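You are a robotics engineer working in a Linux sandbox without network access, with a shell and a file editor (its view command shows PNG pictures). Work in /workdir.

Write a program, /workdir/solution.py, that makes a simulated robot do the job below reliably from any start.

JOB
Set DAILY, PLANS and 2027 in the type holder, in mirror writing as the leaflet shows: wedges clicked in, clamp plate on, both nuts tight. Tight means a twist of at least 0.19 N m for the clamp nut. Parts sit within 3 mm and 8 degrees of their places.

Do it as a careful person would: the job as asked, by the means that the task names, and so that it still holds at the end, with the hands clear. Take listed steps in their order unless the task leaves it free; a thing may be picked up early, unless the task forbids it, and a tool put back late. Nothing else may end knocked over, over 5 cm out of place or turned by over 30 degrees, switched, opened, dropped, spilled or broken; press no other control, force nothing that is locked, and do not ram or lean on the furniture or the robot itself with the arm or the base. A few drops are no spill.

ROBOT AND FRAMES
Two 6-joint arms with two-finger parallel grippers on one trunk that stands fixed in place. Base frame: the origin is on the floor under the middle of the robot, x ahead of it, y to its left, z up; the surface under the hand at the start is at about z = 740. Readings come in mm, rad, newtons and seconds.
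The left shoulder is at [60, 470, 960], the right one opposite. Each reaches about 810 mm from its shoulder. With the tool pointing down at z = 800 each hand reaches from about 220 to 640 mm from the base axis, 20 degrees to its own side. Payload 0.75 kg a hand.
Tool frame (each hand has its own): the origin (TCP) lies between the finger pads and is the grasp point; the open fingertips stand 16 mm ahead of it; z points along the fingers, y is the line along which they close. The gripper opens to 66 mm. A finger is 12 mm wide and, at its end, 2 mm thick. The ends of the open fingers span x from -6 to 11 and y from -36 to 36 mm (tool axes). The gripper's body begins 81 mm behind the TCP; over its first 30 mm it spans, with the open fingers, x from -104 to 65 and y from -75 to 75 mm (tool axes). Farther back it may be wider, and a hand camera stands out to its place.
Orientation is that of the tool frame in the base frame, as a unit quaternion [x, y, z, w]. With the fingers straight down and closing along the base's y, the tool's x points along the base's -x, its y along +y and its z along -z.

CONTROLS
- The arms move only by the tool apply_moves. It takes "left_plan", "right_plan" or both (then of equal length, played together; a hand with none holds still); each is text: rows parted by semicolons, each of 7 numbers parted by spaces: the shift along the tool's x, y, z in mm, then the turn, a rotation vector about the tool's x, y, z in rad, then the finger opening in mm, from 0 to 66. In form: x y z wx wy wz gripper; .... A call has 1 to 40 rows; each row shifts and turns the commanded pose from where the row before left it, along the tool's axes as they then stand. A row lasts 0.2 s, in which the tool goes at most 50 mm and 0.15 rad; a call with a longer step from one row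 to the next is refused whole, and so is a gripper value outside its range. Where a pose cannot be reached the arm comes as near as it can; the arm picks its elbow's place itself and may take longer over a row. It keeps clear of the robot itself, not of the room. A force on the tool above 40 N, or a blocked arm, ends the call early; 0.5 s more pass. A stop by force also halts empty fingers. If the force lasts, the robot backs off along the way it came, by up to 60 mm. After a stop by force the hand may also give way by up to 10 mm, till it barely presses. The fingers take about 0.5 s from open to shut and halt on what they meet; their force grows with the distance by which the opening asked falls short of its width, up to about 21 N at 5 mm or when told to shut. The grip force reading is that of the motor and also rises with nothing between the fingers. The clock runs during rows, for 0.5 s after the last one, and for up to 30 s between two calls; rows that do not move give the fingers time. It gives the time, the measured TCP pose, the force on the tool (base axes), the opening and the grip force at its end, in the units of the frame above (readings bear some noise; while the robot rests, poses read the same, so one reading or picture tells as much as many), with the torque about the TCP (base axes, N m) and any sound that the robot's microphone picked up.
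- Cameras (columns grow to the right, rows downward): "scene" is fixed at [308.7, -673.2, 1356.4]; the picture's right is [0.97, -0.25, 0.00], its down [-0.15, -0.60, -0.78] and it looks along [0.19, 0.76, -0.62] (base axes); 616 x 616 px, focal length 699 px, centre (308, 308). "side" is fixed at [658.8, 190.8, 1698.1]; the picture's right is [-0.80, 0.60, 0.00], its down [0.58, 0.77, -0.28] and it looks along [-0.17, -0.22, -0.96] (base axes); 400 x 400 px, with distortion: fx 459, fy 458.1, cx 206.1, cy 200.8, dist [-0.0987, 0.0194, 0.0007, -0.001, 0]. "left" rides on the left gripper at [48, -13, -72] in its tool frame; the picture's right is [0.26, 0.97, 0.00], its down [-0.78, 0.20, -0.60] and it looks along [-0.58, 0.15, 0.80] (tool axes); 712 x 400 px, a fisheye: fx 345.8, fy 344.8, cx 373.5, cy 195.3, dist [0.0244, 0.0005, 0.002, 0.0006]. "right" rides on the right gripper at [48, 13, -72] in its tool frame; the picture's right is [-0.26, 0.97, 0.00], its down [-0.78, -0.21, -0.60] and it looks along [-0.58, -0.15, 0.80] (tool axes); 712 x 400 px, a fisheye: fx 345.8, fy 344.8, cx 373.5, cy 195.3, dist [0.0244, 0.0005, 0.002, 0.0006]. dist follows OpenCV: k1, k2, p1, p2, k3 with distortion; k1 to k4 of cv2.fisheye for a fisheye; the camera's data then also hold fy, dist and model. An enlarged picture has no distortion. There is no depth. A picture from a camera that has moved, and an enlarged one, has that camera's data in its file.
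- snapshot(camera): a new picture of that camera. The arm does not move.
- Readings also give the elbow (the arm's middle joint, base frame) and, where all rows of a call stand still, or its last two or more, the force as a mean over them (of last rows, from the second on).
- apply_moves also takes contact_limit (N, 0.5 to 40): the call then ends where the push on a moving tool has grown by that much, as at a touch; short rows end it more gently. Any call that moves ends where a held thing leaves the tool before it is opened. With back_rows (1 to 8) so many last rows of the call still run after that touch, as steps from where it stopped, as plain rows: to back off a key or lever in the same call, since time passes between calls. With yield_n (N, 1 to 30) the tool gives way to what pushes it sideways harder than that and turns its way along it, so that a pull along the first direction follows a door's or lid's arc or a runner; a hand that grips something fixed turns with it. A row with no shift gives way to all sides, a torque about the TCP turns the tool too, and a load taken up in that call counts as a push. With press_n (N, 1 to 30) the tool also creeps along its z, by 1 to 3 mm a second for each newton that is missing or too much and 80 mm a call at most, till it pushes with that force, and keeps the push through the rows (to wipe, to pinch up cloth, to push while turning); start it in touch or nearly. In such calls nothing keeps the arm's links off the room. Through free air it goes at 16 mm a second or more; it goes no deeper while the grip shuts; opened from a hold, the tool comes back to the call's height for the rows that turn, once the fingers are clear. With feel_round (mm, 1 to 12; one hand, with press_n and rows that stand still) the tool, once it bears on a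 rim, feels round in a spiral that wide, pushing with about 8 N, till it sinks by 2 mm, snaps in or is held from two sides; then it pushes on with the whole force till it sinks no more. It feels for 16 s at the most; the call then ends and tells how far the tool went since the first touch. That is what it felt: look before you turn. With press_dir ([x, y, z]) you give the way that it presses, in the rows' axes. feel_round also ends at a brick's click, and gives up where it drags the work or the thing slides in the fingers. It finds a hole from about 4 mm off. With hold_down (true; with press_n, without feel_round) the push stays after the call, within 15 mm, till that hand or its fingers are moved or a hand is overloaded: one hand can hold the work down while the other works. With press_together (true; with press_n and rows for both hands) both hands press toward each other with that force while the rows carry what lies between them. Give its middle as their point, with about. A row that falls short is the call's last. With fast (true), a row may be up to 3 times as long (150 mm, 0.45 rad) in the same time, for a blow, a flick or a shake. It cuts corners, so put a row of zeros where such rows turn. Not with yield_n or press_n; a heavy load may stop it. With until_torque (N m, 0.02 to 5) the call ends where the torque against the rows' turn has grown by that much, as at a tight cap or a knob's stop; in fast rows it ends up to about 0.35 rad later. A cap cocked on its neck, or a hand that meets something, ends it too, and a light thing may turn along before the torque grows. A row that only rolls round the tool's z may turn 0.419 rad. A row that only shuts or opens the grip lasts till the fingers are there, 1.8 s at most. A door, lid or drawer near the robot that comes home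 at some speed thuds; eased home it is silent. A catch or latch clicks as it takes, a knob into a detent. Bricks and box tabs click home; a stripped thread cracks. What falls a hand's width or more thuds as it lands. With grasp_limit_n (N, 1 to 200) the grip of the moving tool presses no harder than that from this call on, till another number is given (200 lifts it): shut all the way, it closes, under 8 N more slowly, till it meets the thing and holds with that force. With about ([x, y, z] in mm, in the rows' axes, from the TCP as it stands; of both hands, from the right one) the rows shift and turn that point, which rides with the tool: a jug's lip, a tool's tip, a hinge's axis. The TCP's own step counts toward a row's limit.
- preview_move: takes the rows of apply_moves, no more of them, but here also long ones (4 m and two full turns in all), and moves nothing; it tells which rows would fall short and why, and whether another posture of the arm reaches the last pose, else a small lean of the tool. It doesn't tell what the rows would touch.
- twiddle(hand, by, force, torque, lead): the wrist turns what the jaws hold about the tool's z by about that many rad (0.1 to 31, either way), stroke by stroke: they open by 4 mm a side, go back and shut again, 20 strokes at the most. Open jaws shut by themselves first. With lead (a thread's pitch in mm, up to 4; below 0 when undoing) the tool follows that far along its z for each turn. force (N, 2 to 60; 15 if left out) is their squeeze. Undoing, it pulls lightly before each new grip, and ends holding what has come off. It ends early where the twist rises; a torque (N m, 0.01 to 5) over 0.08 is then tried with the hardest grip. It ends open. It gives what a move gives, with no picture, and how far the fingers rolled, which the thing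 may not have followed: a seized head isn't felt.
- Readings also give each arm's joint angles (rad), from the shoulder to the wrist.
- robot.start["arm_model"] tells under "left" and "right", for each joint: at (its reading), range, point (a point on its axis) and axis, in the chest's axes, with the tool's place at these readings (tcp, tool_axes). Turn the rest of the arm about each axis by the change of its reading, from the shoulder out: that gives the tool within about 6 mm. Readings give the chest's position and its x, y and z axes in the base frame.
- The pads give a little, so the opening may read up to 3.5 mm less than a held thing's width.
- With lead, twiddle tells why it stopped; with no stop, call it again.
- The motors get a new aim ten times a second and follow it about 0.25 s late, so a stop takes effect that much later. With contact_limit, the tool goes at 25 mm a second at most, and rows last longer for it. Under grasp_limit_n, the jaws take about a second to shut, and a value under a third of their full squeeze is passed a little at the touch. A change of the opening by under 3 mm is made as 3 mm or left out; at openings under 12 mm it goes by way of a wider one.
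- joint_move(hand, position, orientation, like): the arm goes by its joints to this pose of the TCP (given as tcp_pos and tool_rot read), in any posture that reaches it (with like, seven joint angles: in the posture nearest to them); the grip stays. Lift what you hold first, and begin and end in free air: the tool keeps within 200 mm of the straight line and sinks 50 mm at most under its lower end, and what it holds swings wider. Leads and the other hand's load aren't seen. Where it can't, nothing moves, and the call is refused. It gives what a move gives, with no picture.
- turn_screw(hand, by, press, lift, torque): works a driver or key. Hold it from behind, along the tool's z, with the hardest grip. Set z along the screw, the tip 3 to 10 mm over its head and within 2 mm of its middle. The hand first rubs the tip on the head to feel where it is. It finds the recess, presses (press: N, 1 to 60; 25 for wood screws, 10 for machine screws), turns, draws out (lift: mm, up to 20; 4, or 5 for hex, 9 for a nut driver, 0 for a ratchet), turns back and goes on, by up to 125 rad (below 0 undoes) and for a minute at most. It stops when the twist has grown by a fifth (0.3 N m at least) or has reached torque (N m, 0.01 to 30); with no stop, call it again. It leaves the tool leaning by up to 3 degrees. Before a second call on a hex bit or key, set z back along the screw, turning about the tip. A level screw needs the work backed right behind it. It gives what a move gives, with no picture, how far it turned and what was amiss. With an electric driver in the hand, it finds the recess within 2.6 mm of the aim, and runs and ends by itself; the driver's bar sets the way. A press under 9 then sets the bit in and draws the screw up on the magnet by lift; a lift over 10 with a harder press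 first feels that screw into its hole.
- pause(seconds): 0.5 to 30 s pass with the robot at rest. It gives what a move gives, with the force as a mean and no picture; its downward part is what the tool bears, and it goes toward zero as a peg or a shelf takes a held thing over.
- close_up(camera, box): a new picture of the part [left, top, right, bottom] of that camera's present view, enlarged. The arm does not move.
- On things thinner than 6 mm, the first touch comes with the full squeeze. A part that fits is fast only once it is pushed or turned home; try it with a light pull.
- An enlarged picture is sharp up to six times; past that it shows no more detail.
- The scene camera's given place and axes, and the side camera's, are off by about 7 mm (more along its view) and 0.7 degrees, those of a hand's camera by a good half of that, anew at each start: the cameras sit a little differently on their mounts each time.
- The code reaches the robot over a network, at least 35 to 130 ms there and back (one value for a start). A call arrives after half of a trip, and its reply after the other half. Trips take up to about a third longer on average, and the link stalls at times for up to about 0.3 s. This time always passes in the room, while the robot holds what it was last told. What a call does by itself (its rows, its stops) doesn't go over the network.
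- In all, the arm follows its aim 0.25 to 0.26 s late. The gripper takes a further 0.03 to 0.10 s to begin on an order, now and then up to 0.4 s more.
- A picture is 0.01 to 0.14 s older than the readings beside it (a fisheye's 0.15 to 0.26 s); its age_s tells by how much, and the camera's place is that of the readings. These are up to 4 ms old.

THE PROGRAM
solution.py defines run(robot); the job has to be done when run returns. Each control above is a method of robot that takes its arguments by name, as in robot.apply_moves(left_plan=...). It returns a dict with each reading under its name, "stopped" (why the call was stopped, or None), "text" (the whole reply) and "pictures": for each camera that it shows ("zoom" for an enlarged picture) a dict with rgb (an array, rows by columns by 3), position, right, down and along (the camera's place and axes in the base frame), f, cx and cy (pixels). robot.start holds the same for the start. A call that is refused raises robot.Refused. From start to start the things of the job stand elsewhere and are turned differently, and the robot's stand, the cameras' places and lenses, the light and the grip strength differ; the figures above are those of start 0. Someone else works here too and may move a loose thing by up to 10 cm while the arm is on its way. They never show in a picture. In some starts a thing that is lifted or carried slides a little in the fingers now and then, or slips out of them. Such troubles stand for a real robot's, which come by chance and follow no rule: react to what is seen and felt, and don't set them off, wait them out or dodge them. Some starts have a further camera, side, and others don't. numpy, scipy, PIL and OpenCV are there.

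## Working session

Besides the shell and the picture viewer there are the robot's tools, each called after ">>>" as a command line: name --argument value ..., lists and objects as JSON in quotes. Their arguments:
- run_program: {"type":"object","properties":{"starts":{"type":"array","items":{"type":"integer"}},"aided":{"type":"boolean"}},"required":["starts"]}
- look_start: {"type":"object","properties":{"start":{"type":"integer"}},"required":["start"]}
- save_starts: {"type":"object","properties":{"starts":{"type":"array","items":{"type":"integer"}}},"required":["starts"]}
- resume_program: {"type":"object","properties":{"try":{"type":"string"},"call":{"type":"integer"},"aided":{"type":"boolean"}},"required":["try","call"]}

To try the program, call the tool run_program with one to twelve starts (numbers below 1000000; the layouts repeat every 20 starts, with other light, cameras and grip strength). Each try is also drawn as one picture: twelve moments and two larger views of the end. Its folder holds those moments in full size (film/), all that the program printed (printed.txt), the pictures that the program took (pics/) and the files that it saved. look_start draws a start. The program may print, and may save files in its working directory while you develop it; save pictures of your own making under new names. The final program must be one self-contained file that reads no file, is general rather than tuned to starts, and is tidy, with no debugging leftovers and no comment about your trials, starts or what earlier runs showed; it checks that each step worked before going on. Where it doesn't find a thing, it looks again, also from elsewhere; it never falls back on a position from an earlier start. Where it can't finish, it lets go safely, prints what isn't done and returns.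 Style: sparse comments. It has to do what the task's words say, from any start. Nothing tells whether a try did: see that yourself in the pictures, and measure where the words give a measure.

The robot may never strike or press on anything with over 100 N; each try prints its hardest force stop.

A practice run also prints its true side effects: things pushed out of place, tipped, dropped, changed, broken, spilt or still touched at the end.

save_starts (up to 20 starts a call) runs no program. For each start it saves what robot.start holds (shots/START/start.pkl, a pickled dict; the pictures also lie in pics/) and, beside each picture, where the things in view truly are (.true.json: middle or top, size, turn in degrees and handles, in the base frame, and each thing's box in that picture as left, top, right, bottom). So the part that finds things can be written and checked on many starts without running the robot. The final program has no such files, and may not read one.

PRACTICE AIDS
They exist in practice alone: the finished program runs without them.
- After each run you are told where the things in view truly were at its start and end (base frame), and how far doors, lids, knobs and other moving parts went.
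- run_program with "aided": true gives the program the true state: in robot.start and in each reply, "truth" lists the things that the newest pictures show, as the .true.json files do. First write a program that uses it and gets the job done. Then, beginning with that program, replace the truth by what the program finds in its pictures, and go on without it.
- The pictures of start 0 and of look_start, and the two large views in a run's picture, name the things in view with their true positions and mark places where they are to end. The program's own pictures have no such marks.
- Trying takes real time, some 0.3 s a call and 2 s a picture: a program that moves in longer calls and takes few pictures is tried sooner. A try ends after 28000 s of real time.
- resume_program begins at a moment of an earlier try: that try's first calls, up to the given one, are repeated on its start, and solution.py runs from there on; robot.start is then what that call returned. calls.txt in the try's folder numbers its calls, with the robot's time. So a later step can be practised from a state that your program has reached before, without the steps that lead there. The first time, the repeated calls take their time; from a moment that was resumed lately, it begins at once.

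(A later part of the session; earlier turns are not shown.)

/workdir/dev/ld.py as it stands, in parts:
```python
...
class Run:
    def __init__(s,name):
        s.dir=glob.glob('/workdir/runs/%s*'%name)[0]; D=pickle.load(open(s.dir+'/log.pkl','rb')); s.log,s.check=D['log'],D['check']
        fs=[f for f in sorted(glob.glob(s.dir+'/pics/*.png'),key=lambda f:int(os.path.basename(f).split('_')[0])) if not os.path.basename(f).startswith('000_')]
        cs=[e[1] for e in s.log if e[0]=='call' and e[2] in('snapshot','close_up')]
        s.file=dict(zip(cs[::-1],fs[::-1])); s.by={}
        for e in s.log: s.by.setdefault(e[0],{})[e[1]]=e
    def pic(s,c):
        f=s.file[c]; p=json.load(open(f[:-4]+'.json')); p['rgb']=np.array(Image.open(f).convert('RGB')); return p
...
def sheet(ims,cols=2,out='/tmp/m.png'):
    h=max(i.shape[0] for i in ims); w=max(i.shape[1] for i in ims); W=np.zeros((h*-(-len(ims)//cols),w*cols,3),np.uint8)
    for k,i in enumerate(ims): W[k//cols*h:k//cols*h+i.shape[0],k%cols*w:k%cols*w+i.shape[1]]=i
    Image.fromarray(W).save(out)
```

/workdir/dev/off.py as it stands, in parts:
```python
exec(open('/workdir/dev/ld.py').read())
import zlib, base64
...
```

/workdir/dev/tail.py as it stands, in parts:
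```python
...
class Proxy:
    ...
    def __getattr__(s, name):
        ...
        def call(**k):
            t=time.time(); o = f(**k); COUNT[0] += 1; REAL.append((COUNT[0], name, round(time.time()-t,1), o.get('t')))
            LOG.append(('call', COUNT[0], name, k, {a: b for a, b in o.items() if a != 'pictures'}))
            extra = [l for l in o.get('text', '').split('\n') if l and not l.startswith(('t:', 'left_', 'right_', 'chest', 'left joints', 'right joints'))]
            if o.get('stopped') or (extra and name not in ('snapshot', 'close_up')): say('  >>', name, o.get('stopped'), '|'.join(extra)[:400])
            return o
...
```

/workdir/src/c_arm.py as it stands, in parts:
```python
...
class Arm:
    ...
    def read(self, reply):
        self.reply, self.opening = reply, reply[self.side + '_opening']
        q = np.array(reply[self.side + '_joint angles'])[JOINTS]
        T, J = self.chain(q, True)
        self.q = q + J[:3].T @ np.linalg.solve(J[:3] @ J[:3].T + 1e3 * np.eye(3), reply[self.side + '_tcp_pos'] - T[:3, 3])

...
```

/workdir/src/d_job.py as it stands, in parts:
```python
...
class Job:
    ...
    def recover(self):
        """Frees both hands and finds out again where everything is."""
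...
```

>>> run_program --starts '[1,2,3,4,5,9,12,13]'

```text
start 1: the program ran to its end; ended at 1033 s after 675 calls; force stops 0; side effects: none; picture: runs/021_start1/film.png
truly, at the start (base frame, mm): type holder middle [485.0, 0.0, 769.0], turned -90.0 degrees; letter y block middle [440.0, -208.0, 764.0], turned -90.0 degrees; letter l block middle [440.0, 266.0, 764.0], turned -90.0 degrees; letter i block middle [505.0, -324.0, 764.0], turned -90.0 degrees; letter a block middle [505.0, 150.0, 764.0], turned -90.0 degrees; letter d block middle [440.0, -324.0, 764.0], turned -90.0 degrees; letter s block middle [440.0, 150.0, 764.0], turned -90.0 degrees; letter n block middle [505.0, -208.0, 764.0], turned -90.0 degrees; letter a block middle [505.0, 266.0, 764.0], turned -90.0 degrees; letter l block middle [440.0, -150.0, 764.0], turned -90.0 degrees; letter p block middle [440.0, 324.0, 764.0], turned -90.0 degrees; figure seven block middle [505.0, -266.0, 764.0], turned -90.0 degrees; figure two block middle [505.0, 208.0, 764.0], turned -90.0 degrees; figure zero block middle [440.0, -266.0, 764.0], turned -90.0 degrees; figure two block middle [440.0, 208.0, 764.0], turned -90.0 degrees; clamp plate middle [606.0, 220.0, 757.0], turned 0.0 degrees
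truly, at the end (base frame, mm): type holder middle [485.0, 1.0, 769.0], turned -90.0 degrees; letter y block middle [530.0, 71.0, 776.0], turned -90.0 degrees; letter l block middle [485.0, 12.0, 776.0], turned -90.0 degrees; letter i block middle [530.0, 32.0, 776.0], turned -90.0 degrees; letter a block middle [530.0, 12.0, 776.0], turned -90.0 degrees; letter d block middle [530.0, -8.0, 776.0], turned -90.0 degrees; letter s block middle [485.0, 71.0, 776.0], turned -90.0 degrees; letter n block middle [485.0, 52.0, 776.0], turned -90.0 degrees; letter a block middle [485.0, 32.0, 776.0], turned -90.0 degrees; letter l block middle [530.0, 52.0, 776.0], turned -90.0 degrees; letter p block middle [485.0, -8.0, 776.0], turned -90.0 degrees; figure seven block middle [440.0, 69.0, 776.0], turned -90.0 degrees; figure two block middle [440.0, -6.0, 776.0], turned -90.0 degrees; figure zero block middle [440.0, 19.0, 776.0], turned -90.0 degrees; figure two block middle [440.0, 44.0, 776.0], turned -90.0 degrees; clamp plate middle [484.0, -55.0, 785.0], turned -90.0 degrees
Trouble: I came out of its channel
Trouble: A is not where it was
Trouble: a nut is off its stud
Trouble: a nut is off its stud
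Trouble: a nut is off its stud
Not done
calls 675 real 1844 cpu 39

start 2: the program ran to its end; ended at 1185 s after 842 calls; force stops 0; side effects: ty nut1 is still touched; picture: runs/021_start2/film.png
truly, at the start (base frame, mm): type holder middle [477.0, 6.0, 769.0], turned -91.0 degrees; letter y block middle [428.0, -201.0, 764.0], turned -91.0 degrees; letter l block middle [437.0, 273.0, 764.0], turned -91.0 degrees; letter i block middle [491.0, -319.0, 764.0], turned -91.0 degrees; letter a block middle [500.0, 155.0, 764.0], turned -91.0 degrees; letter d block middle [426.0, -317.0, 764.0], turned -91.0 degrees; letter s block middle [435.0, 157.0, 764.0], turned -91.0 degrees; letter n block middle [493.0, -203.0, 764.0], turned -91.0 degrees; letter a block middle [502.0, 271.0, 764.0], turned -91.0 degrees; letter l block middle [429.0, -143.0, 764.0], turned -91.0 degrees; letter p block middle [438.0, 331.0, 764.0], turned -91.0 degrees; figure seven block middle [492.0, -261.0, 764.0], turned -91.0 degrees; figure two block middle [501.0, 213.0, 764.0], turned -91.0 degrees; figure zero block middle [427.0, -259.0, 764.0], turned -91.0 degrees; figure two block middle [436.0, 215.0, 764.0], turned -91.0 degrees; clamp plate middle [602.0, 223.0, 757.0], turned -1.0 degrees
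truly, at the end (base frame, mm): type holder middle [478.0, 8.0, 769.0], turned -91.0 degrees; letter y block middle [524.0, 77.0, 776.0], turned -91.0 degrees; letter l block middle [478.0, 18.0, 776.0], turned -91.0 degrees; letter i block middle [524.0, 37.0, 776.0], turned -91.0 degrees; letter a block middle [523.0, 17.0, 776.0], turned -91.0 degrees; letter d block middle [522.0, -3.0, 776.0], turned -91.0 degrees; letter s block middle [479.0, 78.0, 776.0], turned -91.0 degrees; letter n block middle [478.0, 58.0, 776.0], turned -91.0 degrees; letter a block middle [479.0, 38.0, 776.0], turned -91.0 degrees; letter l block middle [524.0, 57.0, 776.0], turned -91.0 degrees; letter p block middle [478.0, -2.0, 776.0], turned -91.0 degrees; figure seven block middle [434.0, 76.0, 776.0], turned -91.0 degrees; figure two block middle [434.0, 51.0, 776.0], turned -91.0 degrees; figure zero block middle [433.0, 26.0, 776.0], turned -91.0 degrees; figure two block middle [433.0, 1.0, 776.0], turned -91.0 degrees; clamp plate middle [477.0, -49.0, 785.0], turned -91.0 degrees
Trouble: I is not where it was
Trouble: a block of DAILY is not in its place
Trouble: the holder is not where it was
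Trouble: the nut did not go onto its stud
Trouble: the nut did not go onto its stud
Trouble: the nut did not go onto its stud
Not done
calls 842 real 2429 cpu 50

start 3: the program ran to its end; ended at 5 s after 9 calls; force stops 0; side effects: none; picture: runs/021_start3/film.png
truly, at the start (base frame, mm): type holder middle [485.0, 0.0, 769.0], turned -90.0 degrees; letter y block middle [440.0, -208.0, 764.0], turned -90.0 degrees; letter l block middle [440.0, 266.0, 764.0], turned -90.0 degrees; letter i block middle [505.0, -324.0, 764.0], turned -90.0 degrees; letter a block middle [505.0, 150.0, 764.0], turned -90.0 degrees; letter d block middle [440.0, -324.0, 764.0], turned -90.0 degrees; letter s block middle [440.0, 150.0, 764.0], turned -90.0 degrees; letter n block middle [505.0, -208.0, 764.0], turned -90.0 degrees; letter a block middle [505.0, 266.0, 764.0], turned -90.0 degrees; letter l block middle [440.0, -150.0, 764.0], turned -90.0 degrees; letter p block middle [440.0, 324.0, 764.0], turned -90.0 degrees; figure seven block middle [505.0, -266.0, 764.0], turned -90.0 degrees; figure two block middle [505.0, 208.0, 764.0], turned -90.0 degrees; figure zero block middle [440.0, -266.0, 764.0], turned -90.0 degrees; figure two block middle [440.0, 208.0, 764.0], turned -90.0 degrees; clamp plate middle [606.0, 220.0, 757.0], turned 0.0 degrees
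truly, at the end (base frame, mm): type holder middle [485.0, 0.0, 769.0], turned -90.0 degrees; letter y block middle [440.0, -208.0, 764.0], turned -90.0 degrees; letter l block middle [440.0, 266.0, 764.0], turned -90.0 degrees; letter i block middle [505.0, -324.0, 764.0], turned -90.0 degrees; letter a block middle [505.0, 150.0, 764.0], turned -90.0 degrees; letter d block middle [440.0, -324.0, 764.0], turned -90.0 degrees; letter s block middle [440.0, 150.0, 764.0], turned -90.0 degrees; letter n block middle [505.0, -208.0, 764.0], turned -90.0 degrees; letter a block middle [505.0, 266.0, 764.0], turned -90.0 degrees; letter l block middle [440.0, -150.0, 764.0], turned -90.0 degrees; letter p block middle [440.0, 324.0, 764.0], turned -90.0 degrees; figure seven block middle [505.0, -266.0, 764.0], turned -90.0 degrees; figure two block middle [505.0, 208.0, 764.0], turned -90.0 degrees; figure zero block middle [440.0, -266.0, 764.0], turned -90.0 degrees; figure two block middle [440.0, 208.0, 764.0], turned -90.0 degrees; clamp plate middle [606.0, 220.0, 757.0], turned 0.0 degrees
Trouble: 66.1 is not a number from 0 to 66
Trouble: 66.1 is not a number from 0 to 66
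Trouble: 66.1 is not a number from 0 to 66
Not done
calls 6 real 7 cpu 1

start 4: the program ran to its end; ended at 310 s after 209 calls; force stops 0; side effects: none; picture: runs/021_start4/film.png
truly, at the start (base frame, mm): type holder middle [485.0, 0.0, 769.0], turned -90.0 degrees; letter y block middle [440.0, -208.0, 764.0], turned -90.0 degrees; letter l block middle [440.0, 266.0, 764.0], turned -90.0 degrees; letter i block middle [505.0, -324.0, 764.0], turned -90.0 degrees; letter a block middle [505.0, 150.0, 764.0], turned -90.0 degrees; letter d block middle [440.0, -324.0, 764.0], turned -90.0 degrees; letter s block middle [440.0, 150.0, 764.0], turned -90.0 degrees; letter n block middle [505.0, -208.0, 764.0], turned -90.0 degrees; letter a block middle [505.0, 266.0, 764.0], turned -90.0 degrees; letter l block middle [440.0, -150.0, 764.0], turned -90.0 degrees; letter p block middle [440.0, 324.0, 764.0], turned -90.0 degrees; figure seven block middle [505.0, -266.0, 764.0], turned -90.0 degrees; figure two block middle [505.0, 208.0, 764.0], turned -90.0 degrees; figure zero block middle [440.0, -266.0, 764.0], turned -90.0 degrees; figure two block middle [440.0, 208.0, 764.0], turned -90.0 degrees; clamp plate middle [606.0, 220.0, 757.0], turned 0.0 degrees
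truly, at the end (base frame, mm): type holder middle [485.0, 0.0, 769.0], turned -90.0 degrees; letter y block middle [530.0, 70.0, 776.0], turned -90.0 degrees; letter l block middle [440.0, 266.0, 764.0], turned -90.0 degrees; letter i block middle [530.0, 31.0, 776.0], turned -90.0 degrees; letter a block middle [530.0, 11.0, 776.0], turned -90.0 degrees; letter d block middle [530.0, -9.0, 776.0], turned -89.0 degrees; letter s block middle [440.0, 150.0, 764.0], turned -90.0 degrees; letter n block middle [505.0, -208.0, 764.0], turned -90.0 degrees; letter a block middle [505.0, 266.0, 764.0], turned -90.0 degrees; letter l block middle [530.0, 51.0, 776.0], turned -90.0 degrees; letter p block middle [440.0, 324.0, 764.0], turned -90.0 degrees; figure seven block middle [505.0, -266.0, 764.0], turned -90.0 degrees; figure two block middle [505.0, 208.0, 764.0], turned -90.0 degrees; figure zero block middle [440.0, -266.0, 764.0], turned -90.0 degrees; figure two block middle [440.0, 208.0, 764.0], turned -90.0 degrees; clamp plate middle [606.0, 220.0, 757.0], turned 0.0 degrees
Trouble: a block of DAILY is not in its place
Trouble: a block of DAILY is not in its place
Trouble: a block of DAILY is not in its place
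Not done
calls 209 real 541 cpu 17

start 5: the program ran to its end; ended at 1179 s after 726 calls; force stops 0; side effects: none; picture: runs/021_start5/film.png
truly, at the start (base frame, mm): type holder middle [485.0, 0.0, 769.0], turned -90.0 degrees; letter y block middle [440.0, -208.0, 764.0], turned -90.0 degrees; letter l block middle [440.0, 266.0, 764.0], turned -90.0 degrees; letter i block middle [505.0, -324.0, 764.0], turned -90.0 degrees; letter a block middle [505.0, 150.0, 764.0], turned -90.0 degrees; letter d block middle [440.0, -324.0, 764.0], turned -90.0 degrees; letter s block middle [440.0, 150.0, 764.0], turned -90.0 degrees; letter n block middle [505.0, -208.0, 764.0], turned -90.0 degrees; letter a block middle [505.0, 266.0, 764.0], turned -90.0 degrees; letter l block middle [440.0, -150.0, 764.0], turned -90.0 degrees; letter p block middle [440.0, 324.0, 764.0], turned -90.0 degrees; figure seven block middle [505.0, -266.0, 764.0], turned -90.0 degrees; figure two block middle [505.0, 208.0, 764.0], turned -90.0 degrees; figure zero block middle [440.0, -266.0, 764.0], turned -90.0 degrees; figure two block middle [440.0, 208.0, 764.0], turned -90.0 degrees; clamp plate middle [606.0, 220.0, 757.0], turned 0.0 degrees
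truly, at the end (base frame, mm): type holder middle [485.0, 1.0, 769.0], turned -90.0 degrees; letter y block middle [530.0, 71.0, 776.0], turned -90.0 degrees; letter l block middle [485.0, 12.0, 776.0], turned -90.0 degrees; letter i block middle [530.0, 32.0, 776.0], turned -90.0 degrees; letter a block middle [530.0, 12.0, 776.0], turned -90.0 degrees; letter d block middle [530.0, -8.0, 776.0], turned -90.0 degrees; letter s block middle [485.0, 71.0, 776.0], turned -90.0 degrees; letter n block middle [485.0, 52.0, 776.0], turned -90.0 degrees; letter a block middle [485.0, 32.0, 776.0], turned -90.0 degrees; letter l block middle [530.0, 52.0, 776.0], turned -90.0 degrees; letter p block middle [485.0, -8.0, 776.0], turned -90.0 degrees; figure seven block middle [440.0, 69.0, 776.0], turned -90.0 degrees; figure two block middle [440.0, 44.0, 776.0], turned -90.0 degrees; figure zero block middle [440.0, 19.0, 776.0], turned -90.0 degrees; figure two block middle [440.0, -6.0, 776.0], turned -90.0 degrees; clamp plate middle [485.0, -55.0, 785.0], turned -90.0 degrees
Trouble: D is not where it was
Trouble: wedge did not go into its channel
Trouble: the plate does not lie in its place
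Trouble: a nut is off its stud
Trouble: a nut is off its stud
Trouble: a nut is off its stud
Not done
calls 726 real 2267 cpu 42

start 9: the program ran to its end; ended at 57 s after 36 calls; force stops 0; side effects: none; picture: runs/021_start9/film.png
truly, at the start (base frame, mm): type holder middle [479.0, 3.0, 769.0], turned -90.0 degrees; letter y block middle [432.0, -205.0, 764.0], turned -90.0 degrees; letter l block middle [436.0, 269.0, 764.0], turned -90.0 degrees; letter i block middle [496.0, -321.0, 764.0], turned -90.0 degrees; letter a block middle [500.0, 153.0, 764.0], turned -90.0 degrees; letter d block middle [431.0, -321.0, 764.0], turned -90.0 degrees; letter s block middle [435.0, 153.0, 764.0], turned -90.0 degrees; letter n block middle [497.0, -205.0, 764.0], turned -90.0 degrees; letter a block middle [501.0, 269.0, 764.0], turned -90.0 degrees; letter l block middle [433.0, -147.0, 764.0], turned -90.0 degrees; letter p block middle [437.0, 327.0, 764.0], turned -90.0 degrees; figure seven block middle [497.0, -263.0, 764.0], turned -90.0 degrees; figure two block middle [501.0, 211.0, 764.0], turned -90.0 degrees; figure zero block middle [432.0, -263.0, 764.0], turned -90.0 degrees; figure two block middle [436.0, 211.0, 764.0], turned -90.0 degrees; clamp plate middle [602.0, 222.0, 757.0], turned 0.0 degrees
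truly, at the end (base frame, mm): type holder middle [479.0, 3.0, 769.0], turned -90.0 degrees; letter y block middle [432.0, -205.0, 764.0], turned -90.0 degrees; letter l block middle [436.0, 269.0, 764.0], turned -90.0 degrees; letter i block middle [496.0, -321.0, 764.0], turned -90.0 degrees; letter a block middle [500.0, 153.0, 764.0], turned -90.0 degrees; letter d block middle [431.0, -321.0, 764.0], turned -90.0 degrees; letter s block middle [435.0, 153.0, 764.0], turned -90.0 degrees; letter n block middle [497.0, -205.0, 764.0], turned -90.0 degrees; letter a block middle [501.0, 269.0, 764.0], turned -90.0 degrees; letter l block middle [433.0, -147.0, 764.0], turned -90.0 degrees; letter p block middle [437.0, 327.0, 764.0], turned -90.0 degrees; figure seven block middle [497.0, -263.0, 764.0], turned -90.0 degrees; figure two block middle [501.0, 211.0, 764.0], turned -90.0 degrees; figure zero block middle [432.0, -263.0, 764.0], turned -90.0 degrees; figure two block middle [436.0, 211.0, 764.0], turned -90.0 degrees; clamp plate middle [602.0, 222.0, 757.0], turned 0.0 degrees
Trouble: the type holder was not found
Trouble: a pose is out of reach
Trouble: a pose is out of reach
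Not done
calls 36 real 94 cpu 12

start 12: the program ran to its end; ended at 1212 s after 754 calls; force stops 3, the hardest at 45 N; side effects: none; picture: runs/021_start12/film.png
truly, at the start (base frame, mm): type holder middle [480.0, -11.0, 769.0], turned -89.0 degrees; letter y block middle [437.0, -219.0, 764.0], turned -89.0 degrees; letter l block middle [432.0, 254.0, 764.0], turned -89.0 degrees; letter i block middle [503.0, -335.0, 764.0], turned -89.0 degrees; letter a block middle [498.0, 139.0, 764.0], turned -89.0 degrees; letter d block middle [438.0, -335.0, 764.0], turned -89.0 degrees; letter s block middle [433.0, 138.0, 764.0], turned -89.0 degrees; letter n block middle [502.0, -219.0, 764.0], turned -89.0 degrees; letter a block middle [497.0, 255.0, 764.0], turned -89.0 degrees; letter l block middle [436.0, -161.0, 764.0], turned -89.0 degrees; letter p block middle [431.0, 312.0, 764.0], turned -89.0 degrees; figure seven block middle [502.0, -277.0, 764.0], turned -89.0 degrees; figure two block middle [497.0, 197.0, 764.0], turned -89.0 degrees; figure zero block middle [437.0, -277.0, 764.0], turned -89.0 degrees; figure two block middle [432.0, 196.0, 764.0], turned -89.0 degrees; clamp plate middle [598.0, 210.0, 757.0], turned 1.0 degrees
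truly, at the end (base frame, mm): type holder middle [481.0, -9.0, 769.0], turned -89.0 degrees; letter y block middle [525.0, 62.0, 776.0], turned -89.0 degrees; letter l block middle [481.0, 2.0, 776.0], turned -89.0 degrees; letter i block middle [526.0, 22.0, 776.0], turned -89.0 degrees; letter a block middle [525.0, 2.0, 776.0], turned -89.0 degrees; letter d block middle [525.0, -18.0, 776.0], turned -89.0 degrees; letter s block middle [480.0, 61.0, 776.0], turned -89.0 degrees; letter n block middle [480.0, 41.0, 776.0], turned -89.0 degrees; letter a block middle [481.0, 22.0, 776.0], turned -89.0 degrees; letter l block middle [525.0, 42.0, 776.0], turned -90.0 degrees; letter p block middle [481.0, -18.0, 776.0], turned -89.0 degrees; figure seven block middle [435.0, 58.0, 776.0], turned -89.0 degrees; figure two block middle [435.0, 34.0, 776.0], turned -89.0 degrees; figure zero block middle [436.0, 9.0, 776.0], turned -89.0 degrees; figure two block middle [436.0, -16.0, 776.0], turned -89.0 degrees; clamp plate middle [481.0, -66.0, 785.0], turned -89.0 degrees
Trouble: 7 is not where it was
Trouble: stopped in row 7 (right hand): the held thing left the tool; the commanded pose is now the measured one
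Trouble: stopped in row 9 (right hand): the force on the tool passed its limit at 44 N (the readings are from after the stop); the commanded pose is now the measured one
Trouble: stopped in row 7 (right hand): the force on the tool passed its limit at 41 N (the readings are from after the stop); the commanded pose is now the measured one
Trouble: stopped in row 9 (right hand): the force on the tool passed its limit at 45 N (the readings are from after the stop); the commanded pose is now the measured one
Trouble: a nut is off its stud
Trouble: a nut is off its stud
Trouble: a nut is off its stud
Not done
calls 754 real 2204 cpu 46

start 13: the program ran to its end; ended at 974 s after 675 calls; force stops 0; side effects: ty wedge2 is still touched; picture: runs/021_start13/film.png
truly, at the start (base frame, mm): type holder middle [475.0, -5.0, 769.0], turned -89.0 degrees; letter y block middle [433.0, -214.0, 764.0], turned -89.0 degrees; letter l block middle [427.0, 260.0, 764.0], turned -89.0 degrees; letter i block middle [499.0, -329.0, 764.0], turned -89.0 degrees; letter a block middle [494.0, 145.0, 764.0], turned -89.0 degrees; letter d block middle [434.0, -330.0, 764.0], turned -89.0 degrees; letter s block middle [429.0, 144.0, 764.0], turned -89.0 degrees; letter n block middle [498.0, -213.0, 764.0], turned -89.0 degrees; letter a block middle [492.0, 261.0, 764.0], turned -89.0 degrees; letter l block middle [432.0, -156.0, 764.0], turned -89.0 degrees; letter p block middle [426.0, 318.0, 764.0], turned -89.0 degrees; figure seven block middle [499.0, -271.0, 764.0], turned -89.0 degrees; figure two block middle [493.0, 203.0, 764.0], turned -89.0 degrees; figure zero block middle [434.0, -272.0, 764.0], turned -89.0 degrees; figure two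 block middle [428.0, 202.0, 764.0], turned -89.0 degrees; clamp plate middle [594.0, 216.0, 757.0], turned 1.0 degrees
truly, at the end (base frame, mm): type holder middle [476.0, -3.0, 769.0], turned -89.0 degrees; letter y block middle [520.0, 68.0, 776.0], turned -89.0 degrees; letter l block middle [476.0, 7.0, 776.0], turned -89.0 degrees; letter i block middle [520.0, 28.0, 776.0], turned -89.0 degrees; letter a block middle [521.0, 8.0, 776.0], turned -89.0 degrees; letter d block middle [521.0, -12.0, 776.0], turned -89.0 degrees; letter s block middle [475.0, 67.0, 776.0], turned -89.0 degrees; letter n block middle [475.0, 47.0, 776.0], turned -89.0 degrees; letter a block middle [475.0, 27.0, 776.0], turned -89.0 degrees; letter l block middle [520.0, 48.0, 776.0], turned -89.0 degrees; letter p block middle [476.0, -13.0, 776.0], turned -89.0 degrees; figure seven block middle [430.0, 64.0, 776.0], turned -89.0 degrees; figure two block middle [431.0, -11.0, 776.0], turned -90.0 degrees; figure zero block middle [431.0, 14.0, 776.0], turned -89.0 degrees; figure two block middle [430.0, 39.0, 776.0], turned -89.0 degrees; clamp plate middle [594.0, 217.0, 757.0], turned 1.0 degrees
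Trouble: L did not go into its channel
Trouble: L did not go into its channel
Trouble: wedge did not go into its channel
Trouble: wedge did not go into its channel
Trouble: wedge did not go into its channel
Not done
calls 675 real 1996 cpu 39
```

```bash
cd /workdir
cat > dev/tr.sh <<'E'
#!/bin/bash
# tr.sh RUN from to : condensed log
awk -v a=$2 -v b=$3 '$1>=a && $1<=b' /workdir/runs/$1*/log.txt | grep -v "  look" | sed -E 's/ +/ /g; s/\[ /[/g; s/ dq \[[^]]*\]//; s/ C \[[^]]*\]/ C/' | cut -c1-${4:-130}
E
chmod +x dev/tr.sh; for s in 1 2 4 5 9 12 13; do echo "--- $s"; grep -h "PRINT\|SNAP\|LADDER\|>>" runs/021_start$s/log.txt | sed -E 's/ +/ /g' | cut -c1-110 | grep -v "PRINT Trouble: stopped"; done
```

```text
--- 1
 95 PRINT Trouble: I came out of its channel
 271 PRINT Trouble: A is not where it was
 501 >> apply_moves None heard: snap
 529 >> apply_moves None heard: snap
 556 >> apply_moves None heard: snap
 608 PRINT Trouble: a nut is off its stud
 641 PRINT Trouble: a nut is off its stud
 675 PRINT Trouble: a nut is off its stud
 675 PRINT Not done
--- 2
 76 PRINT Trouble: I is not where it was
 174 PRINT Trouble: a block of DAILY is not in its place
 448 >> apply_moves None heard: snap
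 475 >> apply_moves None heard: snap
 504 >> apply_moves None heard: snap
 517 PRINT Trouble: the holder is not where it was
 645 PRINT Trouble: the nut did not go onto its stud
 747 PRINT Trouble: the nut did not go onto its stud
 842 PRINT Trouble: the nut did not go onto its stud
 842 PRINT Not done
--- 4
 159 PRINT Trouble: a block of DAILY is not in its place
 184 PRINT Trouble: a block of DAILY is not in its place
 209 PRINT Trouble: a block of DAILY is not in its place
 209 PRINT Not done
--- 5
 148 PRINT Trouble: D is not where it was
 456 PRINT Trouble: wedge did not go into its channel
 513 >> apply_moves None heard: snap
 540 >> apply_moves None heard: snap
 569 >> apply_moves None heard: snap
 592 PRINT Trouble: the plate does not lie in its place
 666 PRINT Trouble: a nut is off its stud
 696 PRINT Trouble: a nut is off its stud
 726 PRINT Trouble: a nut is off its stud
 726 PRINT Not done
--- 9
 20 PRINT Trouble: the type holder was not found
 28 PRINT Trouble: a pose is out of reach
 36 PRINT Trouble: a pose is out of reach
 36 PRINT Not done
--- 12
 287 PRINT Trouble: 7 is not where it was
 318 >> apply_moves stopped in row 7 (right hand): the held thing left the tool; the commanded pose is now the
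 468 >> apply_moves None heard: snap
 505 >> apply_moves stopped in row 9 (right hand): the force on the tool passed its limit at 44 N (the reading
 507 >> apply_moves None stops so far: 1, the hardest at 44 N
 508 >> joint_move None stops so far: 1, the hardest at 44 N
 509 >> joint_move None stops so far: 1, the hardest at 44 N
 510 >> apply_moves None stops so far: 1, the hardest at 44 N
 511 >> joint_move None stops so far: 1, the hardest at 44 N
 512 >> apply_moves None stops so far: 1, the hardest at 44 N
 514 >> apply_moves None stops so far: 1, the hardest at 44 N
 516 >> apply_moves None stops so far: 1, the hardest at 44 N
 518 >> apply_moves None stops so far: 1, the hardest at 44 N
 520 >> apply_moves None stops so far: 1, the hardest at 44 N
 521 >> joint_move None stops so far: 1, the hardest at 44 N
 522 >> apply_moves None stops so far: 1, the hardest at 44 N
 524 >> apply_moves None stops so far: 1, the hardest at 44 N
 526 >> apply_moves None stops so far: 1, the hardest at 44 N
 528 >> apply_moves None stops so far: 1, the hardest at 44 N
 530 >> apply_moves None stops so far: 1, the hardest at 44 N
 532 >> apply_moves None stops so far: 1, the hardest at 44 N
 533 >> apply_moves None stops so far: 1, the hardest at 44 N
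 534 >> apply_moves None stops so far: 1, the hardest at 44 N
 535 >> apply_moves None stops so far: 1, the hardest at 44 N
 536 >> apply_moves None stops so far: 1, the hardest at 44 N
 537 >> apply_moves None stops so far: 1, the hardest at 44 N
 538 >> apply_moves None stops so far: 1, the hardest at 44 N
 539 >> apply_moves stopped in row 7 (right hand): the force on the tool passed its limit at 41 N (the reading
 541 >> apply_moves None stops so far: 2, the hardest at 44 N
 542 >> joint_move None stops so far: 2, the hardest at 44 N
 543 >> joint_move None stops so far: 2, the hardest at 44 N
 544 >> apply_moves None stops so far: 2, the hardest at 44 N
 545 >> joint_move None stops so far: 2, the hardest at 44 N
 546 >> apply_moves None stops so far: 2, the hardest at 44 N
 548 >> apply_moves None stops so far: 2, the hardest at 44 N
 550 >> apply_moves None stops so far: 2, the hardest at 44 N
 552 >> apply_moves None stops so far: 2, the hardest at 44 N
 554 >> apply_moves None stops so far: 2, the hardest at 44 N
 555 >> joint_move None stops so far: 2, the hardest at 44 N
 556 >> apply_moves None stops so far: 2, the hardest at 44 N
 558 >> apply_moves None stops so far: 2, the hardest at 44 N
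 560 >> apply_moves None stops so far: 2, the hardest at 44 N
 562 >> apply_moves None stops so far: 2, the hardest at 44 N
 564 >> apply_moves None stops so far: 2, the hardest at 44 N
 566 >> apply_moves None stops so far: 2, the hardest at 44 N
 567 >> apply_moves None stops so far: 2, the hardest at 44 N
 568 >> apply_moves None stops so far: 2, the hardest at 44 N
 569 >> apply_moves None heard: snap|stops so far: 2, the hardest at 44 N
 570 >> apply_moves None stops so far: 2, the hardest at 44 N
 571 >> apply_moves None stops so far: 2, the hardest at 44 N
 573 >> apply_moves None stops so far: 2, the hardest at 44 N
 574 >> apply_moves None stops so far: 2, the hardest at 44 N
 575 >> apply_moves None stops so far: 2, the hardest at 44 N
 576 >> apply_moves None stops so far: 2, the hardest at 44 N
 578 >> apply_moves None stops so far: 2, the hardest at 44 N
 579 >> apply_moves None stops so far: 2, the hardest at 44 N
 581 >> apply_moves None stops so far: 2, the hardest at 44 N
 582 >> apply_moves None stops so far: 2, the hardest at 44 N
 583 >> apply_moves None stops so far: 2, the hardest at 44 N
 584 >> apply_moves None stops so far: 2, the hardest at 44 N
 585 >> apply_moves None stops so far: 2, the hardest at 44 N
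 587 >> apply_moves None stops so far: 2, the hardest at 44 N
 588 >> apply_moves None stops so far: 2, the hardest at 44 N
 589 >> apply_moves None stops so far: 2, the hardest at 44 N
 591 >> apply_moves None stops so far: 2, the hardest at 44 N
 592 >> apply_moves None stops so far: 2, the hardest at 44 N
 593 >> apply_moves None stops so far: 2, the hardest at 44 N
 594 >> apply_moves None stops so far: 2, the hardest at 44 N
 595 >> apply_moves None stops so far: 2, the hardest at 44 N
 596 >> apply_moves None stops so far: 2, the hardest at 44 N
 597 >> apply_moves None stops so far: 2, the hardest at 44 N
 598 >> apply_moves stopped in row 9 (right hand): the force on the tool passed its limit at 45 N (the reading
 600 >> apply_moves None stops so far: 3, the hardest at 45 N
 601 >> joint_move None stops so far: 3, the hardest at 45 N
 602 >> joint_move None stops so far: 3, the hardest at 45 N
 603 >> apply_moves None stops so far: 3, the hardest at 45 N
 604 >> joint_move None stops so far: 3, the hardest at 45 N
 605 >> apply_moves None stops so far: 3, the hardest at 45 N
 607 >> apply_moves None stops so far: 3, the hardest at 45 N
 609 >> apply_moves None stops so far: 3, the hardest at 45 N
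 611 >> apply_moves None stops so far: 3, the hardest at 45 N
 613 >> apply_moves None stops so far: 3, the hardest at 45 N
 614 >> joint_move None stops so far: 3, the hardest at 45 N
 615 >> apply_moves None stops so far: 3, the hardest at 45 N
 617 >> apply_moves None stops so far: 3, the hardest at 45 N
 619 >> apply_moves None stops so far: 3, the hardest at 45 N
 621 >> apply_moves None stops so far: 3, the hardest at 45 N
 623 >> apply_moves None stops so far: 3, the hardest at 45 N
 625 >> apply_moves None stops so far: 3, the hardest at 45 N
 626 >> apply_moves None stops so far: 3, the hardest at 45 N
 627 >> apply_moves None stops so far: 3, the hardest at 45 N
 628 >> apply_moves None stops so far: 3, the hardest at 45 N
 629 >> apply_moves None heard: snap|stops so far: 3, the hardest at 45 N
 630 >> apply_moves None stops so far: 3, the hardest at 45 N
 631 >> apply_moves None stops so far: 3, the hardest at 45 N
 632 >> joint_move None stops so far: 3, the hardest at 45 N
 633 >> apply_moves None stops so far: 3, the hardest at 45 N
 634 >> apply_moves None stops so far: 3, the hardest at 45 N
 636 >> apply_moves None stops so far: 3, the hardest at 45 N
 637 >> apply_moves None stops so far: 3, the hardest at 45 N
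 638 >> apply_moves None stops so far: 3, the hardest at 45 N
 639 >> apply_moves None stops so far: 3, the hardest at 45 N
 640 >> apply_moves None stops so far: 3, the hardest at 45 N
 641 >> apply_moves None stops so far: 3, the hardest at 45 N
 642 >> apply_moves None stops so far: 3, the hardest at 45 N
 644 >> apply_moves None stops so far: 3, the hardest at 45 N
 646 >> apply_moves None stops so far: 3, the hardest at 45 N
 647 >> apply_moves None stops so far: 3, the hardest at 45 N
 648 >> apply_moves None stops so far: 3, the hardest at 45 N
 650 >> apply_moves None stops so far: 3, the hardest at 45 N
 651 >> apply_moves None stops so far: 3, the hardest at 45 N
 653 >> apply_moves None stops so far: 3, the hardest at 45 N
 654 >> apply_moves None stops so far: 3, the hardest at 45 N
 655 >> joint_move None stops so far: 3, the hardest at 45 N
 656 >> apply_moves None stops so far: 3, the hardest at 45 N
 658 >> apply_moves None stops so far: 3, the hardest at 45 N
 659 >> apply_moves None stops so far: 3, the hardest at 45 N
 660 >> apply_moves None stops so far: 3, the hardest at 45 N
 661 >> apply_moves None stops so far: 3, the hardest at 45 N
 662 >> apply_moves None stops so far: 3, the hardest at 45 N
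 664 >> apply_moves None stops so far: 3, the hardest at 45 N
 666 >> apply_moves None stops so far: 3, the hardest at 45 N
 667 >> apply_moves None stops so far: 3, the hardest at 45 N
 668 >> apply_moves None stops so far: 3, the hardest at 45 N
 670 >> apply_moves None stops so far: 3, the hardest at 45 N
 673 >> apply_moves None stops so far: 3, the hardest at 45 N
 674 >> apply_moves None stops so far: 3, the hardest at 45 N
 675 >> apply_moves None stops so far: 3, the hardest at 45 N
 677 >> apply_moves None stops so far: 3, the hardest at 45 N
 678 >> apply_moves None stops so far: 3, the hardest at 45 N
 679 >> apply_moves None stops so far: 3, the hardest at 45 N
 680 >> apply_moves None stops so far: 3, the hardest at 45 N
 681 >> apply_moves None stops so far: 3, the hardest at 45 N
 684 >> apply_moves None stops so far: 3, the hardest at 45 N
 685 >> apply_moves None stops so far: 3, the hardest at 45 N
 686 >> apply_moves None stops so far: 3, the hardest at 45 N
 687 >> apply_moves None stops so far: 3, the hardest at 45 N
 688 PRINT Trouble: a nut is off its stud
 690 >> apply_moves None stops so far: 3, the hardest at 45 N
 691 >> joint_move None stops so far: 3, the hardest at 45 N
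 692 >> joint_move None stops so far: 3, the hardest at 45 N
 693 >> apply_moves None stops so far: 3, the hardest at 45 N
 694 >> apply_moves None stops so far: 3, the hardest at 45 N
 695 >> joint_move None stops so far: 3, the hardest at 45 N
 696 >> apply_moves None stops so far: 3, the hardest at 45 N
 698 >> apply_moves None stops so far: 3, the hardest at 45 N
 700 >> apply_moves None stops so far: 3, the hardest at 45 N
 702 >> apply_moves None stops so far: 3, the hardest at 45 N
 704 >> apply_moves None stops so far: 3, the hardest at 45 N
 705 >> joint_move None stops so far: 3, the hardest at 45 N
 706 >> apply_moves None stops so far: 3, the hardest at 45 N
 708 >> apply_moves None stops so far: 3, the hardest at 45 N
 710 >> apply_moves None stops so far: 3, the hardest at 45 N
 712 >> apply_moves None stops so far: 3, the hardest at 45 N
 714 >> apply_moves None stops so far: 3, the hardest at 45 N
 715 >> apply_moves None stops so far: 3, the hardest at 45 N
 716 >> apply_moves None stops so far: 3, the hardest at 45 N
 719 >> apply_moves None stops so far: 3, the hardest at 45 N
 720 >> apply_moves None stops so far: 3, the hardest at 45 N
 721 PRINT Trouble: a nut is off its stud
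 723 >> apply_moves None stops so far: 3, the hardest at 45 N
 724 >> joint_move None stops so far: 3, the hardest at 45 N
 725 >> joint_move None stops so far: 3, the hardest at 45 N
 726 >> apply_moves None stops so far: 3, the hardest at 45 N
 727 >> apply_moves None stops so far: 3, the hardest at 45 N
 728 >> joint_move None stops so far: 3, the hardest at 45 N
 729 >> apply_moves None stops so far: 3, the hardest at 45 N
 731 >> apply_moves None stops so far: 3, the hardest at 45 N
 733 >> apply_moves None stops so far: 3, the hardest at 45 N
 735 >> apply_moves None stops so far: 3, the hardest at 45 N
 737 >> apply_moves None stops so far: 3, the hardest at 45 N
 738 >> joint_move None stops so far: 3, the hardest at 45 N
 739 >> apply_moves None stops so far: 3, the hardest at 45 N
 741 >> apply_moves None stops so far: 3, the hardest at 45 N
 743 >> apply_moves None stops so far: 3, the hardest at 45 N
 745 >> apply_moves None stops so far: 3, the hardest at 45 N
 747 >> apply_moves None stops so far: 3, the hardest at 45 N
 748 >> apply_moves None stops so far: 3, the hardest at 45 N
 749 >> apply_moves None stops so far: 3, the hardest at 45 N
 752 >> apply_moves None stops so far: 3, the hardest at 45 N
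 753 >> apply_moves None stops so far: 3, the hardest at 45 N
 754 PRINT Trouble: a nut is off its stud
 754 PRINT Not done
--- 13
 257 PRINT Trouble: L did not go into its channel
 322 PRINT Trouble: L did not go into its channel
 539 PRINT Trouble: wedge did not go into its channel
 608 PRINT Trouble: wedge did not go into its channel
 675 PRINT Trouble: wedge did not go into its channel
 675 PRINT Not done
```

```bash
cd /workdir && sed -i "s/'right joints'))\]/'right joints', 'stops so far'))]/" dev/tail.py && sed -i '/>> .* None stops so far/d' runs/021_start12/log.txt && dev/tr.sh 021_start1 584 608 | head -60
```

```text
 584 mv r 3 tip [154.0 -240.0 9.4] err [1.5 -0.3 1.2]
 585 mv r 3 tip [149.4 -239.9 2.4] err [-3.1 -0.2 -2.8]
 586 mv r 3 tip [152.9 -240.9 4.4] err [0.1 -1.3 -0.3]
 587 grip r 0 22.10 31.80
 588 mv r 23 tip [-43.5 -69.1 62.4] err [-0.1 0.6 -1.4]
 589 reg r True 173 0.87 d [1.0 0.2 -0.4] [0.0 -0.1 0.0]
 589 fit nut [-43.6 -70.3 58.0] [0.1 0.0 -0.0] moved [0.2 -0.4 -0.3] 0.88
 590 mv r 3 tip [-45.0 -68.9 49.7] err [-2.2 0.3 -1.4]
 591 mv r 3 tip [-44.2 -69.9 49.3] err [-1.4 -0.8 -0.8]
 592 reg r True 142 0.84 d [-0.5 -0.2 -0.4] [0.0 0.1 0.1]
 592 fit nut [-45.9 -71.6 45.0] [-0.4 0.7 0.0] moved [0.0 0.0 0.0] 0.85
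 593 mv r 3 tip [-44.2 -69.3 47.4] err [-1.3 -0.2 0.5]
 594 mv r 3 tip [-43.5 -70.5 47.1] err [-0.6 -1.2 -0.6]
 595 mv r 3 tip [-42.9 -68.9 47.8] err [0.1 0.4 0.1]
 596 mv r 3 tip [-43.0 -69.4 42.9] err [-0.1 -0.1 -0.1] C part [-44.1 -70.8 38.9]
 597 mv r 3 tip [-42.9 -69.4 42.2] err [-0.2 0.0 2.1] C part [-44.1 -70.9 38.2]
 598 reg r True 148 0.84 d [-0.1 -0.2 -0.3] [0.0 0.1 -0.0]
 598 fit nut [-44.4 -71.1 37.6] [-0.1 0.4 0.2] moved [-0.2 0.0 -0.4] 0.87
 598 == release right 36 30
 599 grip r 36 36.40 0.10
 600 mv r 5 tip [-43.5 -70.2 71.3] err [0.2 -0.1 2.0]
 600 == tighten nut
 602 mv r 58 tip [-44.5 -70.6 76.0] err [-0.5 0.1 0.0]
 603 mv r 3 tip [-44.7 -71.1 63.8] err [-0.7 -0.4 -1.2]
 604 reg r True 210 0.77 d [1.6 -0.9 -1.4] [-0.1 -0.2 -0.2]
 605 fit nut [-44.1 -71.0 37.9] [0.1 -0.1 -0.0] moved [-0.1 -0.3 -1.1] 0.71
 606 mv r 3 tip [-43.0 -70.5 55.0] err [1.1 0.5 2.1]
 607 mv r 3 tip [-43.3 -70.6 39.9] err [0.4 0.7 -0.0]
 608 fit nut [-45.0 -71.5 36.1] [0.0 -0.1 -0.0] moved [-0.9 -1.1 -1.7] 0.49
 608 PRINT Trouble: a nut is off its stud
 584 mv r 3 tip [-46.5 -28.6 29.5] err [1.6 -0.4 -0.2] C part [-45.1 -30.5 16.3]
 585 mv r 8 tip [-45.1 -29.9 25.0] err [1.3 -1.6 -0.3] C part [-45.2 -31.8 11.7]
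 586 reg r True 146 0.86 d [0.1 -0.1 0.1] [-0.0 0.0 0.0]
 586 fit wedge [-44.6 -29.2 12.4] [-0.1 -0.0 0.1] moved [-0.1 0.5 0.4] 0.79
 586 == release right 34 30
 587 grip r 34 33.70 0.00
 588 mv r 6 tip [-44.0 -28.3 58.0] err [0.9 1.3 2.6]
 588 == press_wedge wedge
 589 mv r 7 tip [-45.6 -28.2 57.9] err [-0.6 -0.4 -1.0]
 590 reg r True 241 0.95 d [-0.0 -0.4 -1.0] [-0.2 0.0 0.0]
 591 mv r 3 tip [-45.4 -28.3 47.1] err [-0.4 -0.5 -2.8]
 592 mv r 3 tip [-45.2 -27.5 49.5] err [-0.4 0.2 -0.3]
 593 mv r 3 tip [-44.7 -27.1 39.4] err [0.3 0.6 1.6]
 594 mv r 3 tip [-43.8 -26.5 39.0] err [1.2 1.2 11.2] C part 
 595 mv r 3 tip [-43.7 -26.5 39.0] err [1.3 1.3 11.1] C part 
 596 mv r 5 tip [-43.4 -26.4 38.8] err [1.4 1.5 10.9] C part 
 597 mv r 7 tip [-43.4 -26.6 38.8] err [1.4 1.3 10.9] C part 
 598 >> apply_moves stopped in row 9 (right hand): the force on the tool passed its limit at 45 N (the readings are from after the
 598 PRINT Trouble: stopped in row 9 (right hand): the force on the tool passed its limit at 45 N (the readings are from after the
 599 == recover
 600 mv r 6 tip [-43.5 -26.9 74.0] err [-0.7 0.4 -2.2]
 602 == take_stock
 602 == take_bearings left
 603 mv r 15 tip [-67.8 -290.6 143.0] err [2.2 -0.6 3.0]
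 605 mv l 15 tip [-0.2 16.2 110.7] err [-0.2 1.2 0.7]
 606 reg l True 468 0.85 d [-0.6 -0.8 -0.3] [0.0 0.1 -0.0]
 606 == survey left ((-12, 190), (-12, 285), (115, 215))
 607 mv l 11 tip [-10.7 190.6 149.9] err [1.3 0.6 -0.1]
 608 det 7 [-47.4 61.7 0.4] -0 0.95; S [-0.9 64.7 2.1] -1 0.96; K [18.3 322.2 1.3] 0 0.98
 584 mv r 3 tip [46.3 -30.9 33.5] err [-0.5 -0.2 -0.5]
```

```bash
cd /workdir && sed -i 's#/workdir/runs/$1\*/log.txt#$(ls -d /workdir/runs/$1* | head -1)/log.txt#' dev/tr.sh && sed -i "s#glob.glob('/workdir/runs/%s\*'%name)\[0\]#sorted(glob.glob('/workdir/runs/%s*'%name))[0]#" dev/ld.py && cat > dev/crop.py <<'E'
# crop.py cols scale x0 y0 x1 y1 RUN:call ...
exec(open('/workdir/dev/ld.py').read())
cols=int(sys.argv[1]); sc=float(sys.argv[2]); x0,y0,x1,y1=map(int,sys.argv[3:7]); ims=[]; R={}
for a in sys.argv[7:]:
    if ':' in a: n,c=a.split(':')
    else: c=a
    r=R.get(n) or R.setdefault(n,Run(n)); im=r.pic(int(c))['rgb'][y0:y1,x0:x1]
    im=(255*(im/255.)**0.7).astype(np.uint8)
    im=cv2.resize(im,None,fx=sc,fy=sc,interpolation=cv2.INTER_AREA if sc<1 else cv2.INTER_CUBIC)
    cv2.putText(im,n[-3:]+':'+c,(4,14),0,0.45,(255,255,255),1); ims.append(im)
sheet(ims,cols)
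E
dev/tr.sh 021_start2 612 645 | grep "fit\|PRINT\|part"; python3 dev/crop.py 4 1.3 220 60 460 280 021_start1:598 604 605 608 021_start5:666 021_start12:688 021_start2:644 582
```

```text
 613 mv r 3 tip [-41.3 -66.1 47.3] err [0.6 1.2 3.3] C part [-43.4 -69.5 42.3]
 614 mv r 3 tip [-40.4 -65.3 47.2] err [2.1 2.0 5.4] C part [-42.3 -68.7 42.1]
 615 fit nut [-42.6 -69.0 42.4] [-0.1 -0.2 1.3] moved [-0.0 -0.0 0.1] 0.95
 616 mv r 3 tip [-41.7 -66.7 51.5] err [0.1 0.5 0.5] C part [-43.8 -70.1 46.6]
 617 fit nut [-43.6 -70.2 46.5] [-0.3 0.5 0.5] moved [0.0 -0.0 -0.1] 0.93
 618 fit nut [-43.7 -70.2 46.6] [-0.4 0.5 0.5] moved [-0.0 -0.0 -0.0] 0.93
 621 mv r 3 tip [-40.9 -65.5 47.5] err [0.9 1.9 3.4] C part [-43.0 -68.8 42.4]
 622 mv r 3 tip [-40.3 -65.0 47.2] err [1.5 2.3 6.2] C part [-42.4 -68.3 42.1]
 623 fit nut [-42.3 -68.2 42.3] [-0.1 0.2 0.0] moved [-0.0 -0.0 0.2] 0.95
 624 mv r 3 tip [-42.7 -67.3 50.3] err [-1.0 -0.1 -0.6] C part [-44.9 -70.7 45.5]
 625 fit nut [-44.8 -70.4 45.3] [-0.9 0.8 0.0] moved [-0.0 -0.0 -0.1] 0.93
 626 fit nut [-45.0 -70.6 45.3] [-1.1 0.9 0.0] moved [-0.0 -0.0 -0.0] 0.93
 630 mv r 3 tip [-41.3 -68.6 44.7] err [0.3 -1.2 0.6] C part [-43.5 -72.2 39.8]
 631 mv r 3 tip [-41.2 -68.5 44.6] err [0.5 -1.1 3.5] C part [-43.4 -72.0 39.6]
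 632 fit nut [-43.7 -72.8 39.1] [-1.1 0.7 0.4] moved [-0.4 0.1 -0.5] 0.88
 633 mv r 3 tip [-39.9 -66.9 52.8] err [0.9 -0.7 1.7] C part [-42.5 -70.9 47.2]
 634 fit nut [-42.5 -71.8 45.5] [-0.2 0.6 0.6] moved [0.0 0.0 -0.0] 0.89
 636 fit nut [-44.9 -69.7 46.2] [0.6 1.0 0.3] moved [-0.0 0.0 -0.1] 0.91
 642 mv r 3 tip [-41.3 -65.9 46.7] err [0.1 0.8 2.1] C part [-43.8 -69.9 41.1]
 643 mv r 3 tip [-40.0 -64.8 46.8] err [1.6 1.7 5.2] C part [-42.5 -68.8 41.2]
 644 fit nut [-42.6 -68.8 41.8] [0.4 0.0 1.1] moved [0.0 0.0 0.2] 0.93
 645 mv r 3 tip [-41.8 -67.9 51.2] err [-0.5 -1.2 -0.2] C part [-44.4 -71.9 45.8]
 645 PRINT Trouble: the nut did not go onto its studTraceback (most recent call last):
  File "/workdir/dev/crop.py", line 7, in <module>
    r=R.get(n) or R.setdefault(n,Run(n)); im=r.pic(int(c))['rgb'][y0:y1,x0:x1]
                                             ~~~~~^^^^^^^^
  File "<string>", line 13, in pic
KeyError: 582
```

```bash
cd /workdir && python3 dev/crop.py 4 1.3 220 60 460 280 021_start1:598 604 605 608 021_start5:666 021_start12:688 021_start2:644 632; dev/tr.sh 021_start2 560 612 | grep -v "^ *[0-9]* ==" | tail -42
```

```text
 579 fit nut [148.9 -242.7 1.4] [0.0 0.0 -0.0] moved [0.1 -0.4 1.4] 0.99
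 580 mv r 3 tip [148.8 -240.1 23.3] err [-1.2 0.8 -2.5]
 581 mv r 3 tip [149.1 -241.3 8.1] err [-0.9 -0.0 -0.9]
 582 mv r 3 tip [149.5 -241.7 4.7] err [-0.5 -0.8 -1.2]
 583 mv r 3 tip [150.4 -240.9 5.5] err [0.2 -0.2 0.3]
 584 grip r 0 22.30 23.80
 585 mv r 23 tip [-40.4 -66.6 66.0] err [2.3 2.1 1.9]
 586 reg r True 131 0.82 d [1.1 -1.7 0.7] [-0.0 -0.2 -0.3]
 586 fit nut [-40.9 -70.7 61.2] [0.4 -0.4 -0.3] moved [0.3 -0.4 -1.4] 0.90
 587 mv r 3 tip [-42.0 -67.1 55.7] err [0.2 1.1 3.2]
 588 mv r 3 tip [-41.5 -67.7 53.8] err [0.8 0.5 1.3]
 589 reg r True 126 0.86 d [0.3 -0.0 0.7] [0.0 -0.1 0.0]
 589 fit nut [-43.0 -70.0 48.8] [0.4 0.2 0.3] moved [-0.0 0.0 -0.1] 0.91
 590 mv r 3 tip [-42.2 -67.6 51.2] err [0.1 1.1 2.0]
 591 mv r 3 tip [-43.1 -69.0 47.6] err [-0.5 -0.9 -1.1]
 592 mv r 3 tip [-41.8 -68.6 47.9] err [0.5 -0.3 -0.2]
 593 mv r 3 tip [-42.1 -68.2 47.9] err [-0.3 0.3 0.0]
 594 mv r 3 tip [-42.3 -67.1 47.6] err [-0.2 1.3 2.9] C part [-44.0 -69.5 42.0]
 595 mv r 3 tip [-41.5 -66.6 47.2] err [0.8 1.6 5.6] C part [-43.2 -69.0 41.6]
 596 reg r True 113 0.84 d [0.0 -0.2 0.3] [0.0 -0.1 -0.0]
 596 fit nut [-43.6 -70.0 42.3] [0.1 0.1 0.6] moved [0.3 -0.2 0.5] 0.93
 597 mv r 3 tip [-41.7 -68.0 51.2] err [0.1 -0.6 0.1] C part [-43.8 -71.3 46.1]
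 598 reg r True 113 0.80 d [0.0 0.1 -0.1] [0.0 -0.0 0.1]
 598 fit nut [-43.8 -71.2 46.1] [-0.1 0.2 0.4] moved [-0.0 -0.0 0.1] 0.92
 599 reg r True 112 0.83 d [-0.0 -0.0 -0.0] [-0.0 -0.0 0.0]
 599 fit nut [-43.9 -71.2 46.0] [-0.2 0.2 0.4] moved [-0.0 -0.0 -0.0] 0.92
 600 mv r 3 tip [-42.8 -67.6 51.1] err [-1.0 0.3 0.1]
 601 mv r 3 tip [-41.9 -67.7 47.1] err [0.2 -0.5 -0.9]
 602 mv r 3 tip [-40.9 -66.4 47.3] err [0.8 1.3 3.2] C part [-43.0 -69.6 42.3]
 603 mv r 3 tip [-40.3 -65.7 47.3] err [1.7 1.9 5.8] C part [-42.3 -69.0 42.3]
 604 reg r True 129 0.88 d [0.1 -0.3 0.2] [-0.0 -0.1 -0.0]
 604 fit nut [-42.3 -69.2 42.5] [0.3 -0.1 0.3] moved [-0.0 -0.0 0.1] 0.94
 605 mv r 3 tip [-41.2 -66.5 51.4] err [0.9 0.6 0.5] C part [-43.3 -69.8 46.5]
 606 reg r True 127 0.81 d [0.5 0.2 -0.2] [0.0 -0.1 0.0]
 606 fit nut [-42.8 -69.6 46.1] [0.0 0.1 0.6] moved [-0.0 -0.0 -0.0] 0.94
 607 reg r True 121 0.86 d [-0.4 -0.3 0.2] [0.0 -0.0 0.0]
 607 fit nut [-43.2 -69.8 46.2] [-0.1 0.1 0.7] moved [-0.0 -0.0 -0.0] 0.93
 608 mv r 3 tip [-42.7 -66.9 47.9] err [-0.8 0.3 0.1]
 609 mv r 3 tip [-42.5 -67.7 47.5] err [-0.3 -0.2 -0.3]
 610 mv r 3 tip [-42.6 -68.1 47.3] err [-0.1 -0.4 -0.2]
 611 mv r 3 tip [-41.0 -67.6 48.1] err [0.8 -0.1 0.4]
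 612 mv r 3 tip [-41.8 -67.6 47.7] err [-0.3 -0.5 -0.5]
```

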